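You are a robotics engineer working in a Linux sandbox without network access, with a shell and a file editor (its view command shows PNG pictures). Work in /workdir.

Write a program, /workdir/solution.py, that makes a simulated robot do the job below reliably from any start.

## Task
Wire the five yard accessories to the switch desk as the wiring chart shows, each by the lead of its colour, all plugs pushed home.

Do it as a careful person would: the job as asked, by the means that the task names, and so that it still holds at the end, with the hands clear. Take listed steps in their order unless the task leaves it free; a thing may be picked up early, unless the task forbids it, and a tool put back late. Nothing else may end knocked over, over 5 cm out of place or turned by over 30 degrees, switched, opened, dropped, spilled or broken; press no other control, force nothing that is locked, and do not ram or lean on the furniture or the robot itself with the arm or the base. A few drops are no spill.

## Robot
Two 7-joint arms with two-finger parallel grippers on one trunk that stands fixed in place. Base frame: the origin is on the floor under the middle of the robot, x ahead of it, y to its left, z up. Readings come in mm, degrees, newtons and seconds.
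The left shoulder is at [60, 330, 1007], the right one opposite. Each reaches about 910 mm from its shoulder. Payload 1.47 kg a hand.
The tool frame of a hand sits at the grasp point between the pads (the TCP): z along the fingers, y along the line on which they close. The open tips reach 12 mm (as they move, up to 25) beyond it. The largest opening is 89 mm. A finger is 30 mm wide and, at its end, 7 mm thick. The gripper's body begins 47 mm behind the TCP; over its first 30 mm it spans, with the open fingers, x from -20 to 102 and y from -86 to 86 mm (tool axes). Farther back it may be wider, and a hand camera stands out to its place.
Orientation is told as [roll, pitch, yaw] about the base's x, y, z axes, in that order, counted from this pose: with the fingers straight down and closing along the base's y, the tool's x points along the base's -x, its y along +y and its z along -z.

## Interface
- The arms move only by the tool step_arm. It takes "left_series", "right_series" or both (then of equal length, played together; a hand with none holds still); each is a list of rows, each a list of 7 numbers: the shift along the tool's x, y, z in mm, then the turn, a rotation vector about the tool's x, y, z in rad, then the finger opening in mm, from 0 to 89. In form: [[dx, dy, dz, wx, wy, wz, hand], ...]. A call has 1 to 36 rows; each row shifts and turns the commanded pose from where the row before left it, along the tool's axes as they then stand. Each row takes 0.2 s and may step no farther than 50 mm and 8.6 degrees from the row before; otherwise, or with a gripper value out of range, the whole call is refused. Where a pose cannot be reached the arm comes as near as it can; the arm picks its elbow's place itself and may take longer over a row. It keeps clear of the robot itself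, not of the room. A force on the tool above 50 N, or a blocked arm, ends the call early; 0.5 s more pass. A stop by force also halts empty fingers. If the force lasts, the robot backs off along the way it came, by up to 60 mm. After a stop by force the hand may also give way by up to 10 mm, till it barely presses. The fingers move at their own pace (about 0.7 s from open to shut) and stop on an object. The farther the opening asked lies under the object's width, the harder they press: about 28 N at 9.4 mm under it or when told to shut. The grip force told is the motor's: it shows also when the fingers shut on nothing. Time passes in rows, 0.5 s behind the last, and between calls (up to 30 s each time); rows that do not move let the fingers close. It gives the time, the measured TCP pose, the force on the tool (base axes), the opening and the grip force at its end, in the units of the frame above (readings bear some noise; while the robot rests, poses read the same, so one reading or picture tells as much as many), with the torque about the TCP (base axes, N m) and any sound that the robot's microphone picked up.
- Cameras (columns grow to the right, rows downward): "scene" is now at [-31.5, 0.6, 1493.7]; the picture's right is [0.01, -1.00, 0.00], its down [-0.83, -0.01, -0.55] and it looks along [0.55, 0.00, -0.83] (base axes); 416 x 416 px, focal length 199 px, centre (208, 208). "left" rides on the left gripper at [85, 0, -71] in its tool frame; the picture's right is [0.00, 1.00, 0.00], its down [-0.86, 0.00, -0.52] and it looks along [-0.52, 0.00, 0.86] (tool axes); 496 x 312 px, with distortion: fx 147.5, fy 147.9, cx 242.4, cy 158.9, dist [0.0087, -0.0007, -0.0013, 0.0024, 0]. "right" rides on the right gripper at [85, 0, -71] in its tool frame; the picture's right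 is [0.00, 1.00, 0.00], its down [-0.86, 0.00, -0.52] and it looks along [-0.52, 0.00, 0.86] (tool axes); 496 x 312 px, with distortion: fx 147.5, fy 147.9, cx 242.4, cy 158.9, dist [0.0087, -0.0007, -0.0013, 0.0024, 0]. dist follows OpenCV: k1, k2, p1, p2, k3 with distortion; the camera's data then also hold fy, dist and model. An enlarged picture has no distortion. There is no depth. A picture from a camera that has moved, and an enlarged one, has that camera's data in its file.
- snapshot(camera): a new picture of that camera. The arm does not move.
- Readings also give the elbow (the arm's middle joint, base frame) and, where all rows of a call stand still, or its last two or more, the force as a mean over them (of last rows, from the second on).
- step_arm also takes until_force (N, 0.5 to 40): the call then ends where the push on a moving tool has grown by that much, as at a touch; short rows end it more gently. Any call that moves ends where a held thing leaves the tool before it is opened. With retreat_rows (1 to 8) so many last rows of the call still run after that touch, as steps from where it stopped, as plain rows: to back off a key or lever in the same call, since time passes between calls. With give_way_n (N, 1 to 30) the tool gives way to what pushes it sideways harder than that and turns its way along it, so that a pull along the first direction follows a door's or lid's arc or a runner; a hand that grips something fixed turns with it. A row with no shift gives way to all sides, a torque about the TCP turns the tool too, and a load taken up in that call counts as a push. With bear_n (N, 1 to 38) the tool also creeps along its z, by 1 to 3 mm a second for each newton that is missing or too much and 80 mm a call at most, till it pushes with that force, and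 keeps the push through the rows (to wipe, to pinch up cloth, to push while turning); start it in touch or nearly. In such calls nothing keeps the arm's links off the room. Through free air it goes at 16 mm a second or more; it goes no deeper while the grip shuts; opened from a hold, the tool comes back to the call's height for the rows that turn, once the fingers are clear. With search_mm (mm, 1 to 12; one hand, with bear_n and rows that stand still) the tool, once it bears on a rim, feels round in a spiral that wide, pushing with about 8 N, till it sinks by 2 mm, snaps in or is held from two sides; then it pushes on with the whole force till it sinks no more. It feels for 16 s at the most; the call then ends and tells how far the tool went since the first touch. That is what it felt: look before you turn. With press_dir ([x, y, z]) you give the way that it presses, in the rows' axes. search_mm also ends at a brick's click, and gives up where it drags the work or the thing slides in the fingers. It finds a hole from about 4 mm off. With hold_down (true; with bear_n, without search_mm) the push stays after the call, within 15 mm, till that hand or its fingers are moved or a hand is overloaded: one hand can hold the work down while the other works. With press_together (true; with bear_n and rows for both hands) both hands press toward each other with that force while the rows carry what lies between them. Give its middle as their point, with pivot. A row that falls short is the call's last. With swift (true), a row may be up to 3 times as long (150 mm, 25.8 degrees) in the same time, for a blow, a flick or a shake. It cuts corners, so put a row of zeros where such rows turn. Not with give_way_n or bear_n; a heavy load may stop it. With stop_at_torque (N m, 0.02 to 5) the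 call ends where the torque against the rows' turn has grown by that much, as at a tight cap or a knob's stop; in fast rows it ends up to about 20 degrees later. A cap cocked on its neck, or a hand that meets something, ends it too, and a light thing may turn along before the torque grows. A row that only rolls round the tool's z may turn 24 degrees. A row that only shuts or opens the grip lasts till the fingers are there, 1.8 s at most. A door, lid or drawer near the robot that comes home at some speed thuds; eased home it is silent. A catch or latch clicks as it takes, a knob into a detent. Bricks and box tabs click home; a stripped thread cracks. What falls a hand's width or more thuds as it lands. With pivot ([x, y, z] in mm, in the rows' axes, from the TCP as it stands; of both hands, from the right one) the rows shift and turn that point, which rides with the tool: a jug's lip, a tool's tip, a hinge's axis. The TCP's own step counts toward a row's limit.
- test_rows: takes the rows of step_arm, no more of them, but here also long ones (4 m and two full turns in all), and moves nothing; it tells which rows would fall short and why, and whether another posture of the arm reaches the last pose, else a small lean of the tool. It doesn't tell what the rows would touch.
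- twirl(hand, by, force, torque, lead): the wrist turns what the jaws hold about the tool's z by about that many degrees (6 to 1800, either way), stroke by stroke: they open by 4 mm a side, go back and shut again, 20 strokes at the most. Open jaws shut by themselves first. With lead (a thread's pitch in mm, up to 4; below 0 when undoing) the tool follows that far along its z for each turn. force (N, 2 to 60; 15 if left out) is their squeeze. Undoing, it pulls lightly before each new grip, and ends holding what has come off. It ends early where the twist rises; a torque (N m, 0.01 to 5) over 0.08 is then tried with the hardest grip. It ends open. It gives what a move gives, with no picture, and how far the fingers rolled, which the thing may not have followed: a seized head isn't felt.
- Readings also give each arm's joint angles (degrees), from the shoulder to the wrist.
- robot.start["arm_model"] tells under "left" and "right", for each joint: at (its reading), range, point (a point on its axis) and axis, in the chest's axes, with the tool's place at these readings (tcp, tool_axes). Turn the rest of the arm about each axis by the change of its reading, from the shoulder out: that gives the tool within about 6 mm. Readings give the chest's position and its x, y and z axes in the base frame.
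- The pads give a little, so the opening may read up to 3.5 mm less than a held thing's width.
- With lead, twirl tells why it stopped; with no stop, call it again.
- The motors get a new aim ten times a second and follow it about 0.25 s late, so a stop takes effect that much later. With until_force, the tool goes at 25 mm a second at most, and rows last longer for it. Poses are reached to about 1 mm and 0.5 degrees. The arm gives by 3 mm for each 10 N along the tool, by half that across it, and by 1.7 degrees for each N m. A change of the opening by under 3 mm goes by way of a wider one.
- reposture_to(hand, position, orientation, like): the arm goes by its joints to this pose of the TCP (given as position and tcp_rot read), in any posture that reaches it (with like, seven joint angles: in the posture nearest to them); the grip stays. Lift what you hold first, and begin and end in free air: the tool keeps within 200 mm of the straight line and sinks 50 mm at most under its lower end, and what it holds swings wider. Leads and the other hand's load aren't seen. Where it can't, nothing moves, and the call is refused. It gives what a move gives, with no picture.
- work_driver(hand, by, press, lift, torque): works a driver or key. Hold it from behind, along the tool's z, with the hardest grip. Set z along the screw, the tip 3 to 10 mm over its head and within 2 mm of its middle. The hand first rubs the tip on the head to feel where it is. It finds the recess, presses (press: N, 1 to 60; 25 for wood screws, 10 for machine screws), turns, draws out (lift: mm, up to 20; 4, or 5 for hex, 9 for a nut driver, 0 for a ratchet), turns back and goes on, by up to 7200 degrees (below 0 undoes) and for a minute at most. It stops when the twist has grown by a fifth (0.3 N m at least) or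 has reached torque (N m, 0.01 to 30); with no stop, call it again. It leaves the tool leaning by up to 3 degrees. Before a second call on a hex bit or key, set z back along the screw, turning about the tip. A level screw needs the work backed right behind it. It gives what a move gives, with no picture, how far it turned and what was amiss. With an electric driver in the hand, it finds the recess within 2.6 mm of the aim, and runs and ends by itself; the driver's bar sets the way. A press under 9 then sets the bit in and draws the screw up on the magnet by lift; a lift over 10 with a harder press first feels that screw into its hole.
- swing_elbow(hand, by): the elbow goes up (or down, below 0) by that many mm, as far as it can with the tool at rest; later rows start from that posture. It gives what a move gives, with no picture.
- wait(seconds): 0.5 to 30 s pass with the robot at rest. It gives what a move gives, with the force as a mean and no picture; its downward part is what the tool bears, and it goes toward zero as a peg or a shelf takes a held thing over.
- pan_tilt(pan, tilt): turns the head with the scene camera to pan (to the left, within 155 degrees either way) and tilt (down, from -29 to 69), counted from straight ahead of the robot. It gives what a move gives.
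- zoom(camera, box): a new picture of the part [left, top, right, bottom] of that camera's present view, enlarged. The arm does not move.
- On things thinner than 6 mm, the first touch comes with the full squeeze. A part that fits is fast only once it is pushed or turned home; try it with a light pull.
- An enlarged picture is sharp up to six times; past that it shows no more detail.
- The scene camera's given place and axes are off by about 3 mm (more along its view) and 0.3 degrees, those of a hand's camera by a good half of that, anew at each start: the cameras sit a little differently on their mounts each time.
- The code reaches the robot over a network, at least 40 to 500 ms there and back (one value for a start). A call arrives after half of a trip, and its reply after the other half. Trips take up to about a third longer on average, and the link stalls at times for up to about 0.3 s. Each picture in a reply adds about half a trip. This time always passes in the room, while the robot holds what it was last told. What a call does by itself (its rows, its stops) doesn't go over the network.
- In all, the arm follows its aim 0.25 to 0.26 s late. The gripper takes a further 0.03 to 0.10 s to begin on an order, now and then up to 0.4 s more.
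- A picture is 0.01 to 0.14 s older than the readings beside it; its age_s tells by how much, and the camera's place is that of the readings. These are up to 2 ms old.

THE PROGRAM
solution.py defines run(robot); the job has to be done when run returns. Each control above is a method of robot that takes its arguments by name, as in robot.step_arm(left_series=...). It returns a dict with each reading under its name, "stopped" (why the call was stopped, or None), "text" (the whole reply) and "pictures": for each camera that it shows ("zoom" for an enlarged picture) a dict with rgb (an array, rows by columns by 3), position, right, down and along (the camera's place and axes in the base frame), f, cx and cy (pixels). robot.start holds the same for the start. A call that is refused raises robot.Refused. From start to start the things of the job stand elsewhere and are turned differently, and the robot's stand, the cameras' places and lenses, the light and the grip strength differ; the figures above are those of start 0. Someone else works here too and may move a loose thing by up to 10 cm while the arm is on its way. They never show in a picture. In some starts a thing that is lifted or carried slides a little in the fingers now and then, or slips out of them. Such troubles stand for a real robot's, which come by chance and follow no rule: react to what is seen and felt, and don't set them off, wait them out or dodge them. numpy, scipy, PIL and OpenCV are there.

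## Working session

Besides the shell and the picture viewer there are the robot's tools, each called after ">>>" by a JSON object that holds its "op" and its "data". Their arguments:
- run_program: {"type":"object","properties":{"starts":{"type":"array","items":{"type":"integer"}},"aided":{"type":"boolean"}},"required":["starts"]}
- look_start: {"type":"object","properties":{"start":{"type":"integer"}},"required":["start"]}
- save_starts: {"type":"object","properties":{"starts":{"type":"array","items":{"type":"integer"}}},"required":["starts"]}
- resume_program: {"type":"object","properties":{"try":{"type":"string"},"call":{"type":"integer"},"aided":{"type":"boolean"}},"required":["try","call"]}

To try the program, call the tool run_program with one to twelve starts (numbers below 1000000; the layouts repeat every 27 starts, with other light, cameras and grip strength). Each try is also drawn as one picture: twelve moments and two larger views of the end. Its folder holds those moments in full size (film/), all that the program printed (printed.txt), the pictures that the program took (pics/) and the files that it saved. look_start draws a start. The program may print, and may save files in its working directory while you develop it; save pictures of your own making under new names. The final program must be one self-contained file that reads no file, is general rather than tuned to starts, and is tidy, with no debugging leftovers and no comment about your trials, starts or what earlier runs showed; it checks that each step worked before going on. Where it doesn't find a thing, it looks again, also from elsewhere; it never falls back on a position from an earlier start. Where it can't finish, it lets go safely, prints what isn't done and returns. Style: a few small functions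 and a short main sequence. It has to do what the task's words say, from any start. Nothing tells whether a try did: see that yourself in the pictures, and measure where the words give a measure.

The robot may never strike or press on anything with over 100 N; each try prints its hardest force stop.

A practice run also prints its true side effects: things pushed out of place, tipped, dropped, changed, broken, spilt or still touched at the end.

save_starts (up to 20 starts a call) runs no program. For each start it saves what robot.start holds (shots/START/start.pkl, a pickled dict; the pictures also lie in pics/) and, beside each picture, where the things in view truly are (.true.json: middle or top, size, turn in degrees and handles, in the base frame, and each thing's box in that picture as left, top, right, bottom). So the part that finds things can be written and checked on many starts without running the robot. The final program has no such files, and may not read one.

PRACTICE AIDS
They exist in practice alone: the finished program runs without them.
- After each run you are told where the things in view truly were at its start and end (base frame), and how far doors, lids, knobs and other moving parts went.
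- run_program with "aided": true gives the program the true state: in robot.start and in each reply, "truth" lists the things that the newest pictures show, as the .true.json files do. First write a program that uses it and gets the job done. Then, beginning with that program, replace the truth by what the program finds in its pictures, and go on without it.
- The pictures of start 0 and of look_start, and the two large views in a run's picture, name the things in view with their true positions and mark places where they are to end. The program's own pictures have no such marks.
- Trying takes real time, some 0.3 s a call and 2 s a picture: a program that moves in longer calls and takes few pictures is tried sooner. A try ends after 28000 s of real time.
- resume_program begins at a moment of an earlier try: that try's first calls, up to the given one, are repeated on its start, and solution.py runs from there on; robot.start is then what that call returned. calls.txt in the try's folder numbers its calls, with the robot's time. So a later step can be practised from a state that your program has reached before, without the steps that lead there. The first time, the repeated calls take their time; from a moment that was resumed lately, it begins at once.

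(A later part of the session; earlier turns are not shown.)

>>> {"op": "run_program", "data": {"starts": [1,2,3,4,5,6,7,9,10,11,12,13]}}

```text
start 1: the program ran to its end; ended at 6 s after 7 calls; force stops 0; side effects: none; picture: runs/004_start1/film.png
truly, at the start (base frame, mm): red lead middle [564.0, -95.0, 743.0]; red plug middle [641.0, -12.0, 747.0], turned 126.0 degrees; red plug middle [670.0, -55.0, 746.0], turned 125.0 degrees; yellow lead middle [395.0, -5.0, 743.0]; yellow plug middle [448.0, 95.0, 746.0], turned 139.0 degrees; yellow plug middle [487.0, 61.0, 746.0], turned 139.0 degrees; green lead middle [567.0, -198.0, 743.0]; green plug middle [658.0, -130.0, 746.0], turned 114.0 degrees; green plug middle [679.0, -177.0, 746.0], turned 114.0 degrees; blue lead middle [546.0, -66.0, 743.0]; blue plug middle [541.0, 41.0, 746.0], turned 159.0 degrees; blue plug middle [601.0, 42.0, 746.0], turned 167.0 degrees; white lead middle [417.0, 105.0, 743.0]; white plug middle [479.0, 178.0, 746.0], turned 151.0 degrees; white plug middle [525.0, 153.0, 746.0], turned 151.0 degrees; door lever middle [361.0, 519.0, 1021.0], turned to -0.0 degrees (shut 0.0, open 40.0)
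truly, at the end (base frame, mm): red lead middle [564.0, -95.0, 743.0]; red plug middle [641.0, -12.0, 747.0], turned 126.0 degrees; red plug middle [670.0, -55.0, 746.0], turned 125.0 degrees; yellow lead middle [395.0, -5.0, 743.0]; yellow plug middle [448.0, 95.0, 746.0], turned 139.0 degrees; yellow plug middle [487.0, 61.0, 746.0], turned 139.0 degrees; green lead middle [567.0, -198.0, 743.0]; green plug middle [658.0, -130.0, 746.0], turned 114.0 degrees; green plug middle [679.0, -177.0, 746.0], turned 114.0 degrees; blue lead middle [546.0, -66.0, 743.0]; blue plug middle [541.0, 41.0, 746.0], turned 159.0 degrees; blue plug middle [601.0, 42.0, 746.0], turned 167.0 degrees; white lead middle [417.0, 105.0, 743.0]; white plug middle [479.0, 178.0, 746.0], turned 151.0 degrees; white plug middle [525.0, 153.0, 746.0], turned 151.0 degrees; door lever middle [361.0, 519.0, 1021.0], turned to -0.0 degrees (shut 0.0, open 40.0)
truly, parts that move: door lever turns from 0 (shut) to 40 (open) degrees: -0 at the start, -0 to -0 on the way, -0 at the end
go left [ 230  330 1100] -> [ 228.5  329.1 1098.9] [-0.1, -0.1, 0.0] None F [0.5, -0.2, 0.2] gap 88.8 J [52.2, -68.1, -19.3, 136.4, -19.0, 109.4, -141.8] pics []
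go right [ 300 -400 1100] -> [ 299.5 -400.6 1098.1] [0.2, 0.0, 0.0] None F [-0.8, -0.2, -0.2] gap 88.7 J [46.9, -59.3, -31.6, 129.3, -27.5, 103.9, -157.8] pics []

start 2: the program ran to its end; ended at 7 s after 7 calls; force stops 0; side effects: none; picture: runs/004_start2/film.png
truly, at the start (base frame, mm): red lead middle [576.0, -101.0, 743.0]; red plug middle [646.0, -12.0, 746.0], turned 129.0 degrees; red plug middle [679.0, -52.0, 746.0], turned 129.0 degrees; yellow lead middle [416.0, 44.0, 743.0]; yellow plug middle [484.0, 135.0, 746.0], turned 130.0 degrees; yellow plug middle [517.0, 95.0, 746.0], turned 130.0 degrees; green lead middle [677.0, -241.0, 743.0]; green plug middle [699.0, -129.0, 746.0], turned 156.0 degrees; green plug middle [747.0, -151.0, 746.0], turned 156.0 degrees; blue lead middle [506.0, -62.0, 743.0]; blue plug middle [564.0, 36.0, 746.0], turned 137.0 degrees; blue plug middle [601.0, 0.0, 746.0], turned 137.0 degrees; white lead middle [333.0, 37.0, 742.0]; white plug middle [412.0, 119.0, 746.0], turned 123.0 degrees; white plug middle [440.0, 75.0, 746.0], turned 124.0 degrees; door lever middle [361.0, 519.0, 1021.0], turned to -0.0 degrees (shut 0.0, open 40.0)
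truly, at the end (base frame, mm): red lead middle [576.0, -101.0, 743.0]; red plug middle [646.0, -12.0, 746.0], turned 129.0 degrees; red plug middle [679.0, -52.0, 746.0], turned 129.0 degrees; yellow lead middle [416.0, 44.0, 743.0]; yellow plug middle [484.0, 135.0, 746.0], turned 130.0 degrees; yellow plug middle [517.0, 95.0, 746.0], turned 130.0 degrees; green lead middle [677.0, -241.0, 743.0]; green plug middle [699.0, -129.0, 746.0], turned 156.0 degrees; green plug middle [747.0, -151.0, 746.0], turned 156.0 degrees; blue lead middle [506.0, -62.0, 743.0]; blue plug middle [564.0, 36.0, 746.0], turned 137.0 degrees; blue plug middle [601.0, 0.0, 746.0], turned 137.0 degrees; white lead middle [333.0, 37.0, 742.0]; white plug middle [412.0, 119.0, 746.0], turned 123.0 degrees; white plug middle [440.0, 75.0, 746.0], turned 124.0 degrees; door middle [157.0, 723.0, 999.0], turned to 0.0 degrees (shut 0.0, open 100.0)
truly, parts that move: door lever turns from 0 (shut) to 40 (open) degrees: -0 at the start, -0 to -0 on the way, -0 at the end; door turns from 0 (shut) to 100 (open) degrees: 0 at the start, 0 to 0 on the way, 0 at the end
go left [ 230  330 1100] -> [ 230.1  329.7 1100.9] [0.0, -0.1, 0.0] None F [-0.3, 0.9, 0.2] gap 89.0 J [37.7, -63.9, -15.1, 136.7, -14.1, 105.7, -152.9] pics []
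go right [ 300 -400 1100] -> [ 299.2 -398.3 1099.8] [0.0, 0.0, 0.0] None F [-0.1, 0.5, 0.5] gap 88.7 J [43.5, -57.4, -30.2, 129.4, -25.7, 102.7, -160.0] pics []

start 3: the program ran to its end; ended at 7 s after 7 calls; force stops 0; side effects: none; picture: runs/004_start3/film.png
truly, at the start (base frame, mm): red lead middle [520.0, 51.0, 743.0]; red plug middle [620.0, 105.0, 746.0], turned 105.0 degrees; red plug middle [634.0, 55.0, 746.0], turned 109.0 degrees; yellow lead middle [370.0, 134.0, 743.0]; yellow plug middle [406.0, 241.0, 746.0], turned 148.0 degrees; yellow plug middle [451.0, 214.0, 746.0], turned 148.0 degrees; green lead middle [620.0, -30.0, 743.0]; green plug middle [708.0, 43.0, 746.0], turned 116.0 degrees; green plug middle [731.0, -4.0, 746.0], turned 116.0 degrees; blue lead middle [508.0, 65.0, 744.0]; blue plug middle [547.0, 173.0, 746.0], turned 144.0 degrees; blue plug middle [589.0, 143.0, 747.0], turned 145.0 degrees; white lead middle [294.0, 248.0, 743.0]; white plug middle [368.0, 335.0, 746.0], turned 127.0 degrees; white plug middle [399.0, 294.0, 746.0], turned 127.0 degrees
truly, at the end (base frame, mm): red lead middle [520.0, 51.0, 743.0]; red plug middle [620.0, 105.0, 746.0], turned 105.0 degrees; red plug middle [634.0, 55.0, 746.0], turned 109.0 degrees; yellow lead middle [370.0, 134.0, 743.0]; yellow plug middle [406.0, 241.0, 746.0], turned 148.0 degrees; yellow plug middle [451.0, 214.0, 746.0], turned 148.0 degrees; green lead middle [620.0, -30.0, 743.0]; green plug middle [708.0, 43.0, 746.0], turned 116.0 degrees; green plug middle [731.0, -4.0, 746.0], turned 116.0 degrees; blue lead middle [508.0, 65.0, 744.0]; blue plug middle [547.0, 173.0, 746.0], turned 144.0 degrees; blue plug middle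 [589.0, 143.0, 747.0], turned 145.0 degrees; white lead middle [294.0, 248.0, 743.0]; white plug middle [368.0, 335.0, 746.0], turned 127.0 degrees; white plug middle [399.0, 294.0, 746.0], turned 127.0 degrees; door lever middle [326.0, 625.0, 1021.0], turned to -0.0 degrees (shut 0.0, open 40.0)
truly, parts that move: door lever turns from 0 (shut) to 40 (open) degrees: -0 at the start, -0 to -0 on the way, -0 at the end
go left [ 230  330 1100] -> [ 229.8  329.5 1099.8] [0.0, -0.4, 0.0] None F [0.1, -0.5, -0.2] gap 89.1 J [-34.5, -63.5, 14.1, 137.2, 13.1, 104.9, 155.3] pics []
go right [ 300 -400 1100] -> [ 300.  -401.  1098.6] [0.1, -0.1, 0.0] None F [0.1, 0.0, -0.5] gap 88.9 J [34.2, -53.5, -27.3, 130.1, -21.8, 99.3, -166.6] pics []

start 4: the program ran to its end; ended at 6 s after 7 calls; force stops 0; side effects: none; picture: runs/004_start4/film.png
truly, at the start (base frame, mm): red lead middle [578.0, -82.0, 743.0]; red plug middle [635.0, 17.0, 746.0], turned 137.0 degrees; red plug middle [673.0, -19.0, 746.0], turned 137.0 degrees; yellow lead middle [454.0, 73.0, 743.0]; yellow plug middle [493.0, 180.0, 746.0], turned 147.0 degrees; yellow plug middle [535.0, 151.0, 746.0], turned 148.0 degrees; green lead middle [644.0, -203.0, 743.0]; green plug middle [717.0, -116.0, 746.0], turned 127.0 degrees; green plug middle [749.0, -157.0, 746.0], turned 127.0 degrees; blue lead middle [469.0, -15.0, 743.0]; blue plug middle [530.0, 84.0, 746.0], turned 137.0 degrees; blue plug middle [563.0, 46.0, 746.0], turned 130.0 degrees; white lead middle [340.0, 101.0, 743.0]; white plug middle [391.0, 203.0, 746.0], turned 140.0 degrees; white plug middle [431.0, 170.0, 746.0], turned 140.0 degrees; door lever middle [361.0, 519.0, 1021.0], turned to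 -0.0 degrees (shut 0.0, open 40.0)
truly, at the end (base frame, mm): red lead middle [578.0, -82.0, 743.0]; red plug middle [635.0, 17.0, 746.0], turned 137.0 degrees; red plug middle [673.0, -19.0, 746.0], turned 137.0 degrees; yellow lead middle [454.0, 73.0, 743.0]; yellow plug middle [493.0, 180.0, 746.0], turned 147.0 degrees; yellow plug middle [535.0, 151.0, 746.0], turned 148.0 degrees; green lead middle [644.0, -203.0, 743.0]; green plug middle [717.0, -116.0, 746.0], turned 127.0 degrees; green plug middle [749.0, -157.0, 746.0], turned 127.0 degrees; blue lead middle [469.0, -15.0, 743.0]; blue plug middle [530.0, 84.0, 746.0], turned 137.0 degrees; blue plug middle [563.0, 46.0, 746.0], turned 130.0 degrees; white lead middle [340.0, 101.0, 743.0]; white plug middle [391.0, 203.0, 746.0], turned 140.0 degrees; white plug middle [431.0, 170.0, 746.0], turned 140.0 degrees; door lever middle [361.0, 519.0, 1021.0], turned to -0.0 degrees (shut 0.0, open 40.0)
truly, parts that move: door lever turns from 0 (shut) to 40 (open) degrees: -0 at the start, -0 to -0 on the way, -0 at the end
go left [ 230  330 1100] -> [ 227.8  328.9 1100.5] [-0.1, -0.2, 0.0] None F [0.9, 0.2, -0.4] gap 88.7 J [52.6, -68.3, -19.2, 136.2, -19.0, 109.7, -141.5] pics []
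go right [ 300 -400 1100] -> [ 297.  -399.  1098.5] [0.2, -0.1, 0.1] None F [-0.1, 0.6, 0.1] gap 88.7 J [45.0, -58.8, -30.6, 129.7, -26.5, 103.5, -158.8] pics []

start 5: the program ran to its end; ended at 9 s after 7 calls; force stops 0; side effects: none; picture: runs/004_start5/film.png
truly, at the start (base frame, mm): red lead middle [467.0, -120.0, 742.0]; red plug middle [505.0, -13.0, 746.0], turned 147.0 degrees; red plug middle [549.0, -41.0, 746.0], turned 147.0 degrees; yellow lead middle [434.0, 74.0, 743.0]; yellow plug middle [497.0, 169.0, 746.0], turned 133.0 degrees; yellow plug middle [533.0, 131.0, 746.0], turned 133.0 degrees; green lead middle [633.0, -219.0, 743.0]; green plug middle [676.0, -113.0, 746.0], turned 144.0 degrees; green plug middle [719.0, -143.0, 746.0], turned 144.0 degrees; blue lead middle [566.0, -49.0, 743.0]; blue plug middle [628.0, 46.0, 746.0], turned 133.0 degrees; blue plug middle [664.0, 8.0, 746.0], turned 133.0 degrees; white lead middle [287.0, 104.0, 743.0]; white plug middle [355.0, 195.0, 746.0], turned 130.0 degrees; white plug middle [389.0, 155.0, 746.0], turned 130.0 degrees; door lever middle [361.0, 519.0, 1021.0], turned to -0.0 degrees (shut 0.0, open 40.0)
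truly, at the end (base frame, mm): red lead middle [467.0, -120.0, 742.0]; red plug middle [505.0, -13.0, 746.0], turned 147.0 degrees; red plug middle [549.0, -41.0, 746.0], turned 147.0 degrees; yellow lead middle [434.0, 74.0, 743.0]; yellow plug middle [497.0, 169.0, 746.0], turned 133.0 degrees; yellow plug middle [533.0, 131.0, 746.0], turned 133.0 degrees; green lead middle [633.0, -219.0, 743.0]; green plug middle [676.0, -113.0, 746.0], turned 144.0 degrees; green plug middle [719.0, -143.0, 746.0], turned 144.0 degrees; blue lead middle [566.0, -49.0, 743.0]; blue plug middle [628.0, 46.0, 746.0], turned 133.0 degrees; blue plug middle [664.0, 8.0, 746.0], turned 133.0 degrees; white lead middle [287.0, 104.0, 743.0]; white plug middle [355.0, 195.0, 746.0], turned 130.0 degrees; white plug middle [389.0, 155.0, 746.0], turned 130.0 degrees; door middle [157.0, 723.0, 999.0], turned to 0.0 degrees (shut 0.0, open 100.0)
truly, parts that move: door lever turns from 0 (shut) to 40 (open) degrees: -0 at the start, -0 to -0 on the way, -0 at the end; door turns from 0 (shut) to 100 (open) degrees: 0 at the start, 0 to 0 on the way, 0 at the end
go left [ 230  330 1100] -> [ 230.2  329.9 1101.3] [-0.1, -0.3, 0.0] None F [0.0, 0.5, 0.3] gap 88.9 J [54.5, -68.6, -19.9, 135.8, -20.0, 110.2, -140.2] pics []
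go right [ 300 -400 1100] -> [ 302.3 -400.7 1101.7] [0.0, 0.0, 0.0] None F [0.5, 0.0, -0.2] gap 88.7 J [42.4, -56.2, -30.2, 128.8, -25.3, 102.2, -161.2] pics []

start 6: the program ran to its end; ended at 6 s after 7 calls; force stops 0; side effects: none; picture: runs/004_start6/film.png
truly, at the start (base frame, mm): red lead middle [519.0, -98.0, 743.0]; red plug middle [594.0, -13.0, 746.0], turned 126.0 degrees; red plug middle [625.0, -55.0, 746.0], turned 126.0 degrees; yellow lead middle [415.0, 94.0, 743.0]; yellow plug middle [490.0, 180.0, 746.0], turned 126.0 degrees; yellow plug middle [520.0, 138.0, 746.0], turned 126.0 degrees; green lead middle [616.0, -120.0, 743.0]; green plug middle [709.0, -54.0, 746.0], turned 112.0 degrees; green plug middle [729.0, -102.0, 746.0], turned 112.0 degrees; blue lead middle [430.0, -7.0, 743.0]; blue plug middle [511.0, 72.0, 746.0], turned 121.0 degrees; blue plug middle [538.0, 28.0, 746.0], turned 121.0 degrees; white lead middle [270.0, 88.0, 742.0]; white plug middle [355.0, 164.0, 746.0], turned 118.0 degrees; white plug middle [380.0, 118.0, 746.0], turned 118.0 degrees; door lever middle [361.0, 519.0, 1021.0], turned to -0.0 degrees (shut 0.0, open 40.0)
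truly, at the end (base frame, mm): red lead middle [519.0, -98.0, 743.0]; red plug middle [594.0, -13.0, 746.0], turned 126.0 degrees; red plug middle [625.0, -55.0, 746.0], turned 126.0 degrees; yellow lead middle [415.0, 94.0, 743.0]; yellow plug middle [490.0, 180.0, 746.0], turned 126.0 degrees; yellow plug middle [520.0, 138.0, 746.0], turned 126.0 degrees; green lead middle [616.0, -120.0, 743.0]; green plug middle [709.0, -54.0, 746.0], turned 112.0 degrees; green plug middle [729.0, -102.0, 746.0], turned 112.0 degrees; blue lead middle [430.0, -7.0, 743.0]; blue plug middle [511.0, 72.0, 746.0], turned 121.0 degrees; blue plug middle [538.0, 28.0, 746.0], turned 121.0 degrees; white lead middle [270.0, 88.0, 742.0]; white plug middle [355.0, 164.0, 746.0], turned 118.0 degrees; white plug middle [380.0, 118.0, 746.0], turned 118.0 degrees; door middle [157.0, 723.0, 999.0], turned to 0.0 degrees (shut 0.0, open 100.0)
truly, parts that move: door lever turns from 0 (shut) to 40 (open) degrees: -0 at the start, -0 to -0 on the way, -0 at the end; door turns from 0 (shut) to 100 (open) degrees: 0 at the start, 0 to 0 on the way, 0 at the end
go left [ 230  330 1100] -> [ 230.2  329.9 1099.3] [-0.1, -0.3, 0.0] None F [0.0, 0.4, 0.1] gap 88.7 J [54.1, -68.7, -19.9, 136.2, -19.9, 109.9, -140.4] pics []
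go right [ 300 -400 1100] -> [ 299.3 -400.  1100.4] [0.1, -0.2, 0.0] None F [-0.5, 0.6, 0.4] gap 89.3 J [46.4, -59.0, -31.1, 129.1, -27.1, 103.9, -158.1] pics []

start 7: the program ran to its end; ended at 6 s after 7 calls; force stops 0; side effects: none; picture: runs/004_start7/film.png
truly, at the start (base frame, mm): red lead middle [588.0, -74.0, 743.0]; red plug middle [635.0, 29.0, 746.0], turned 143.0 degrees; red plug middle [677.0, -3.0, 746.0], turned 143.0 degrees; yellow lead middle [426.0, 3.0, 744.0]; yellow plug middle [431.0, 116.0, 746.0], turned 162.0 degrees; yellow plug middle [482.0, 102.0, 746.0], turned 164.0 degrees; green lead middle [527.0, -123.0, 744.0]; green plug middle [622.0, -50.0, 746.0], turned 116.0 degrees; green plug middle [632.0, -100.0, 747.0], turned 120.0 degrees; blue lead middle [499.0, 30.0, 743.0]; blue plug middle [562.0, 124.0, 746.0], turned 133.0 degrees; blue plug middle [598.0, 86.0, 746.0], turned 133.0 degrees; white lead middle [426.0, 90.0, 743.0]; white plug middle [459.0, 199.0, 746.0], turned 150.0 degrees; white plug middle [504.0, 172.0, 746.0], turned 150.0 degrees; door lever middle [361.0, 519.0, 1021.0], turned to -0.0 degrees (shut 0.0, open 40.0)
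truly, at the end (base frame, mm): red lead middle [588.0, -74.0, 743.0]; red plug middle [635.0, 29.0, 746.0], turned 143.0 degrees; red plug middle [677.0, -3.0, 746.0], turned 143.0 degrees; yellow lead middle [426.0, 3.0, 744.0]; yellow plug middle [431.0, 116.0, 746.0], turned 162.0 degrees; yellow plug middle [482.0, 102.0, 746.0], turned 164.0 degrees; green lead middle [527.0, -123.0, 744.0]; green plug middle [622.0, -50.0, 746.0], turned 116.0 degrees; green plug middle [632.0, -100.0, 747.0], turned 120.0 degrees; blue lead middle [499.0, 30.0, 743.0]; blue plug middle [562.0, 124.0, 746.0], turned 133.0 degrees; blue plug middle [598.0, 86.0, 746.0], turned 133.0 degrees; white lead middle [426.0, 90.0, 743.0]; white plug middle [459.0, 199.0, 746.0], turned 150.0 degrees; white plug middle [504.0, 172.0, 746.0], turned 150.0 degrees; door middle [157.0, 723.0, 999.0], turned to 0.0 degrees (shut 0.0, open 100.0)
truly, parts that move: door lever turns from 0 (shut) to 40 (open) degrees: -0 at the start, -0 to -0 on the way, -0 at the end; door turns from 0 (shut) to 100 (open) degrees: 0 at the start, 0 to 0 on the way, 0 at the end
go left [ 230  330 1100] -> [ 230.8  328.7 1097.6] [0.0, -0.4, 0.1] None F [0.7, -0.2, -0.3] gap 89.1 J [54.5, -68.8, -20.0, 136.5, -20.1, 109.6, -140.0] pics []
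go right [ 300 -400 1100] -> [ 299.1 -399.5 1099.8] [0.1, -0.2, 0.0] None F [-0.2, 0.3, -0.5] gap 88.7 J [64.9, -69.4, -34.2, 127.5, -35.0, 113.4, -144.3] pics []

start 9: the program ran to its end; ended at 7 s after 7 calls; force stops 0; side effects: none; picture: runs/004_start9/film.png
truly, at the start (base frame, mm): red lead middle [564.0, -97.0, 743.0]; red plug middle [615.0, 4.0, 746.0], turned 140.0 degrees; red plug middle [655.0, -29.0, 746.0], turned 140.0 degrees; yellow lead middle [417.0, 85.0, 743.0]; yellow plug middle [504.0, 158.0, 746.0], turned 122.0 degrees; yellow plug middle [528.0, 113.0, 746.0], turned 117.0 degrees; green lead middle [532.0, -195.0, 742.0]; green plug middle [587.0, -95.0, 747.0], turned 138.0 degrees; green plug middle [625.0, -131.0, 746.0], turned 137.0 degrees; blue lead middle [483.0, -40.0, 743.0]; blue plug middle [545.0, 55.0, 746.0], turned 134.0 degrees; blue plug middle [581.0, 18.0, 746.0], turned 134.0 degrees; white lead middle [370.0, 105.0, 743.0]; white plug middle [386.0, 217.0, 746.0], turned 158.0 degrees; white plug middle [435.0, 200.0, 746.0], turned 156.0 degrees; door lever middle [361.0, 519.0, 1021.0], turned to -0.0 degrees (shut 0.0, open 40.0)
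truly, at the end (base frame, mm): red lead middle [564.0, -97.0, 743.0]; red plug middle [615.0, 4.0, 746.0], turned 140.0 degrees; red plug middle [655.0, -29.0, 746.0], turned 140.0 degrees; yellow lead middle [417.0, 85.0, 743.0]; yellow plug middle [504.0, 158.0, 746.0], turned 122.0 degrees; yellow plug middle [528.0, 113.0, 746.0], turned 117.0 degrees; green lead middle [532.0, -195.0, 742.0]; green plug middle [587.0, -95.0, 747.0], turned 138.0 degrees; green plug middle [625.0, -131.0, 746.0], turned 137.0 degrees; blue lead middle [483.0, -40.0, 743.0]; blue plug middle [545.0, 55.0, 746.0], turned 134.0 degrees; blue plug middle [581.0, 18.0, 746.0], turned 134.0 degrees; white lead middle [370.0, 105.0, 743.0]; white plug middle [386.0, 217.0, 746.0], turned 158.0 degrees; white plug middle [435.0, 200.0, 746.0], turned 156.0 degrees; door lever middle [361.0, 519.0, 1021.0], turned to -0.0 degrees (shut 0.0, open 40.0)
truly, parts that move: door lever turns from 0 (shut) to 40 (open) degrees: -0 at the start, -0 to -0 on the way, -0 at the end
go left [ 230  330 1100] -> [ 228.9  330.8 1100.9] [-0.2, -0.2, 0.0] None F [-1.0, -0.2, -0.2] gap 88.6 J [45.9, -66.3, -17.7, 136.4, -17.0, 107.8, -146.9] pics []
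go right [ 300 -400 1100] -> [ 301.5 -399.  1098.6] [0.0, 0.0, 0.0] None F [-0.5, 0.1, 0.0] gap 88.8 J [46.3, -58.4, -31.4, 129.2, -27.1, 103.5, -158.2] pics []

start 10: the program ran to its end; ended at 5 s after 7 calls; force stops 0; side effects: none; picture: runs/004_start10/film.png
truly, at the start (base frame, mm): red lead middle [545.0, -150.0, 743.0]; red plug middle [578.0, -41.0, 746.0], turned 150.0 degrees; red plug middle [623.0, -68.0, 746.0], turned 150.0 degrees; yellow lead middle [446.0, 76.0, 743.0]; yellow plug middle [509.0, 171.0, 746.0], turned 133.0 degrees; yellow plug middle [545.0, 133.0, 746.0], turned 133.0 degrees; green lead middle [690.0, -178.0, 743.0]; green plug middle [740.0, -76.0, 746.0], turned 140.0 degrees; green plug middle [780.0, -109.0, 746.0], turned 140.0 degrees; blue lead middle [542.0, -12.0, 743.0]; blue plug middle [638.0, 43.0, 746.0], turned 113.0 degrees; blue plug middle [658.0, -5.0, 746.0], turned 113.0 degrees; white lead middle [283.0, 129.0, 743.0]; white plug middle [380.0, 188.0, 746.0], turned 108.0 degrees; white plug middle [396.0, 139.0, 746.0], turned 108.0 degrees; door lever middle [361.0, 519.0, 1021.0], turned to -0.0 degrees (shut 0.0, open 40.0)
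truly, at the end (base frame, mm): red lead middle [545.0, -150.0, 743.0]; red plug middle [578.0, -41.0, 746.0], turned 150.0 degrees; red plug middle [623.0, -68.0, 746.0], turned 150.0 degrees; yellow lead middle [446.0, 76.0, 743.0]; yellow plug middle [509.0, 171.0, 746.0], turned 133.0 degrees; yellow plug middle [545.0, 133.0, 746.0], turned 133.0 degrees; green lead middle [690.0, -178.0, 743.0]; green plug middle [740.0, -76.0, 746.0], turned 140.0 degrees; green plug middle [780.0, -109.0, 746.0], turned 140.0 degrees; blue lead middle [542.0, -12.0, 743.0]; blue plug middle [638.0, 43.0, 746.0], turned 113.0 degrees; blue plug middle [658.0, -5.0, 746.0], turned 113.0 degrees; white lead middle [283.0, 129.0, 743.0]; white plug middle [380.0, 188.0, 746.0], turned 108.0 degrees; white plug middle [396.0, 139.0, 746.0], turned 108.0 degrees; door middle [157.0, 723.0, 999.0], turned to 0.0 degrees (shut 0.0, open 100.0)
truly, parts that move: door lever turns from 0 (shut) to 40 (open) degrees: -0 at the start, -0 to -0 on the way, -0 at the end; door turns from 0 (shut) to 100 (open) degrees: 0 at the start, 0 to 0 on the way, 0 at the end
go left [ 230  330 1100] -> [ 231.1  329.3 1098.4] [-0.1, -0.3, 0.0] None F [0.4, 0.4, 0.9] gap 88.7 J [53.8, -68.5, -20.0, 136.4, -19.9, 109.5, -140.7] pics []
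go right [ 300 -400 1100] -> [ 299.6 -400.  1101.2] [0.1, -0.1, -0.1] None F [-0.4, -0.1, -0.2] gap 88.9 J [65.6, -69.5, -34.2, 127.0, -35.2, 113.9, -143.8] pics []

start 11: the program ran to its end; ended at 9 s after 7 calls; force stops 0; side effects: none; picture: runs/004_start11/film.png
truly, at the start (base frame, mm): red lead middle [517.0, -142.0, 743.0]; red plug middle [582.0, -49.0, 746.0], turned 132.0 degrees; red plug middle [616.0, -88.0, 747.0], turned 132.0 degrees; yellow lead middle [414.0, 33.0, 743.0]; yellow plug middle [450.0, 142.0, 746.0], turned 149.0 degrees; yellow plug middle [494.0, 114.0, 746.0], turned 149.0 degrees; green lead middle [628.0, -96.0, 743.0]; green plug middle [686.0, 2.0, 746.0], turned 136.0 degrees; green plug middle [724.0, -34.0, 746.0], turned 136.0 degrees; blue lead middle [493.0, -54.0, 743.0]; blue plug middle [519.0, 57.0, 746.0], turned 154.0 degrees; blue plug middle [566.0, 34.0, 746.0], turned 154.0 degrees; white lead middle [388.0, 127.0, 743.0]; white plug middle [437.0, 224.0, 746.0], turned 149.0 degrees; white plug middle [482.0, 197.0, 746.0], turned 149.0 degrees; door lever middle [361.0, 519.0, 1021.0], turned to -0.0 degrees (shut 0.0, open 40.0)
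truly, at the end (base frame, mm): red lead middle [517.0, -142.0, 743.0]; red plug middle [582.0, -49.0, 746.0], turned 132.0 degrees; red plug middle [616.0, -88.0, 747.0], turned 132.0 degrees; yellow lead middle [414.0, 33.0, 743.0]; yellow plug middle [450.0, 142.0, 746.0], turned 149.0 degrees; yellow plug middle [494.0, 114.0, 746.0], turned 149.0 degrees; green lead middle [628.0, -96.0, 743.0]; green plug middle [686.0, 2.0, 746.0], turned 136.0 degrees; green plug middle [724.0, -34.0, 746.0], turned 136.0 degrees; blue lead middle [493.0, -54.0, 743.0]; blue plug middle [519.0, 57.0, 746.0], turned 154.0 degrees; blue plug middle [566.0, 34.0, 746.0], turned 154.0 degrees; white lead middle [388.0, 127.0, 743.0]; white plug middle [437.0, 224.0, 746.0], turned 149.0 degrees; white plug middle [482.0, 197.0, 746.0], turned 149.0 degrees; door lever middle [361.0, 519.0, 1021.0], turned to -0.0 degrees (shut 0.0, open 40.0)
truly, parts that move: door lever turns from 0 (shut) to 40 (open) degrees: -0 at the start, -0 to -0 on the way, -0 at the end
go left [ 230  330 1100] -> [ 229.9  330.4 1099.8] [-0.1, -0.3, 0.0] None F [-0.8, -0.4, 0.3] gap 88.8 J [38.7, -64.4, -15.5, 136.9, -14.6, 105.9, -152.2] pics []
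go right [ 300 -400 1100] -> [ 297.4 -399.5 1102. ] [0.1, -0.2, 0.0] None F [-0.2, 1.5, -0.1] gap 88.8 J [46.5, -59.3, -30.9, 129.0, -27.1, 104.3, -157.8] pics []

start 12: the program ran to its end; ended at 9 s after 7 calls; force stops 0; side effects: none; picture: runs/004_start12/film.png
truly, at the start (base frame, mm): red lead middle [603.0, -56.0, 743.0]; red plug middle [643.0, 53.0, 746.0], turned 148.0 degrees; red plug middle [683.0, 20.0, 746.0], turned 145.0 degrees; yellow lead middle [410.0, 185.0, 743.0]; yellow plug middle [492.0, 264.0, 746.0], turned 120.0 degrees; yellow plug middle [518.0, 219.0, 746.0], turned 124.0 degrees; green lead middle [643.0, -111.0, 743.0]; green plug middle [736.0, -45.0, 746.0], turned 114.0 degrees; green plug middle [756.0, -92.0, 746.0], turned 112.0 degrees; blue lead middle [473.0, 99.0, 743.0]; blue plug middle [541.0, 191.0, 746.0], turned 130.0 degrees; blue plug middle [574.0, 151.0, 746.0], turned 130.0 degrees; white lead middle [375.0, 177.0, 744.0]; white plug middle [387.0, 287.0, 746.0], turned 153.0 degrees; white plug middle [439.0, 275.0, 747.0], turned 159.0 degrees; door lever middle [361.0, 589.0, 1021.0], turned to -0.0 degrees (shut 0.0, open 40.0)
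truly, at the end (base frame, mm): red lead middle [603.0, -56.0, 743.0]; red plug middle [643.0, 53.0, 746.0], turned 148.0 degrees; red plug middle [683.0, 20.0, 746.0], turned 145.0 degrees; yellow lead middle [410.0, 185.0, 743.0]; yellow plug middle [492.0, 264.0, 746.0], turned 120.0 degrees; yellow plug middle [518.0, 219.0, 746.0], turned 124.0 degrees; green lead middle [643.0, -111.0, 743.0]; green plug middle [736.0, -45.0, 746.0], turned 114.0 degrees; green plug middle [756.0, -92.0, 746.0], turned 112.0 degrees; blue lead middle [473.0, 99.0, 743.0]; blue plug middle [541.0, 191.0, 746.0], turned 130.0 degrees; blue plug middle [574.0, 151.0, 746.0], turned 130.0 degrees; white lead middle [375.0, 177.0, 744.0]; white plug middle [387.0, 287.0, 746.0], turned 153.0 degrees; white plug middle [439.0, 275.0, 747.0], turned 159.0 degrees; door lever middle [361.0, 589.0, 1021.0], turned to -0.0 degrees (shut 0.0, open 40.0)
truly, parts that move: door lever turns from 0 (shut) to 40 (open) degrees: -0 at the start, -0 to -0 on the way, -0 at the end
go left [ 230  330 1100] -> [ 230.3  327.2 1100.1] [0.0, -0.3, 0.0] None F [0.1, -0.7, 0.3] gap 88.8 J [54.7, -68.5, -19.8, 136.1, -19.8, 109.8, -139.8] pics []
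go right [ 300 -400 1100] -> [ 300.  -399.9 1100. ] [0.2, -0.1, 0.0] None F [-1.2, -0.6, 0.5] gap 88.9 J [42.1, -56.8, -30.0, 129.4, -25.2, 102.1, -161.2] pics []

start 13: the program ran to its end; ended at 6 s after 7 calls; force stops 0; side effects: none; picture: runs/004_start13/film.png
truly, at the start (base frame, mm): red lead middle [602.0, -95.0, 743.0]; red plug middle [647.0, 10.0, 746.0], turned 144.0 degrees; red plug middle [688.0, -22.0, 746.0], turned 144.0 degrees; yellow lead middle [402.0, 11.0, 743.0]; yellow plug middle [459.0, 110.0, 746.0], turned 137.0 degrees; yellow plug middle [497.0, 74.0, 746.0], turned 137.0 degrees; green lead middle [593.0, -176.0, 743.0]; green plug middle [686.0, -110.0, 747.0], turned 111.0 degrees; green plug middle [706.0, -158.0, 746.0], turned 112.0 degrees; blue lead middle [486.0, 20.0, 743.0]; blue plug middle [555.0, 116.0, 746.0], turned 118.0 degrees; blue plug middle [579.0, 70.0, 746.0], turned 118.0 degrees; white lead middle [329.0, 116.0, 743.0]; white plug middle [392.0, 211.0, 746.0], turned 133.0 degrees; white plug middle [428.0, 173.0, 746.0], turned 133.0 degrees; door lever middle [361.0, 519.0, 1021.0], turned to -0.0 degrees (shut 0.0, open 40.0)
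truly, at the end (base frame, mm): red lead middle [602.0, -95.0, 743.0]; red plug middle [647.0, 10.0, 746.0], turned 144.0 degrees; red plug middle [688.0, -22.0, 746.0], turned 144.0 degrees; yellow lead middle [402.0, 11.0, 743.0]; yellow plug middle [459.0, 110.0, 746.0], turned 137.0 degrees; yellow plug middle [497.0, 74.0, 746.0], turned 137.0 degrees; green lead middle [593.0, -176.0, 743.0]; green plug middle [686.0, -110.0, 747.0], turned 111.0 degrees; green plug middle [706.0, -158.0, 746.0], turned 112.0 degrees; blue lead middle [486.0, 20.0, 743.0]; blue plug middle [555.0, 116.0, 746.0], turned 118.0 degrees; blue plug middle [579.0, 70.0, 746.0], turned 118.0 degrees; white lead middle [329.0, 116.0, 743.0]; white plug middle [392.0, 211.0, 746.0], turned 133.0 degrees; white plug middle [428.0, 173.0, 746.0], turned 133.0 degrees; door lever middle [361.0, 519.0, 1021.0], turned to -0.0 degrees (shut 0.0, open 40.0)
truly, parts that move: door lever turns from 0 (shut) to 40 (open) degrees: -0 at the start, -0 to -0 on the way, -0 at the end
go left [ 230  330 1100] -> [ 229.8  328.9 1099.9] [-0.2, -0.3, 0.0] None F [-0.1, -0.2, 0.1] gap 88.9 J [69.3, -73.9, -22.6, 134.9, -24.4, 115.3, -128.3] pics []
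go right [ 300 -400 1100] -> [ 298.7 -401.  1100.2] [0.2, -0.2, 0.0] None F [-1.3, 0.4, -0.5] gap 88.9 J [40.0, -56.2, -29.3, 129.7, -24.4, 101.5, -162.7] pics []
```

```bash
cd /workdir; ls runs
```

```text
002_start1
003_start0
004_start1
004_start10
004_start11
004_start12
004_start13
004_start2
004_start3
004_start4
004_start5
004_start6
004_start7
004_start9
```

```bash
cd /workdir; python3 -c "
import cv2,numpy as np,glob
S=[1,2,3,4,5,6,7,9,10,11,12,13]
ims=[cv2.imread(f'runs/004_start{s}/all.png') for s in S]
cv2.imwrite('dev/m.png',np.vstack([np.hstack(ims[i*4:i*4+4]) for i in range(3)]))
ims=[cv2.imread(f'runs/004_start{s}/chart.png') for s in S]
cv2.imwrite('dev/m2.png',np.vstack([np.hstack(ims[i*4:i*4+4]) for i in range(3)]))
"
```

```text
(no output)
```

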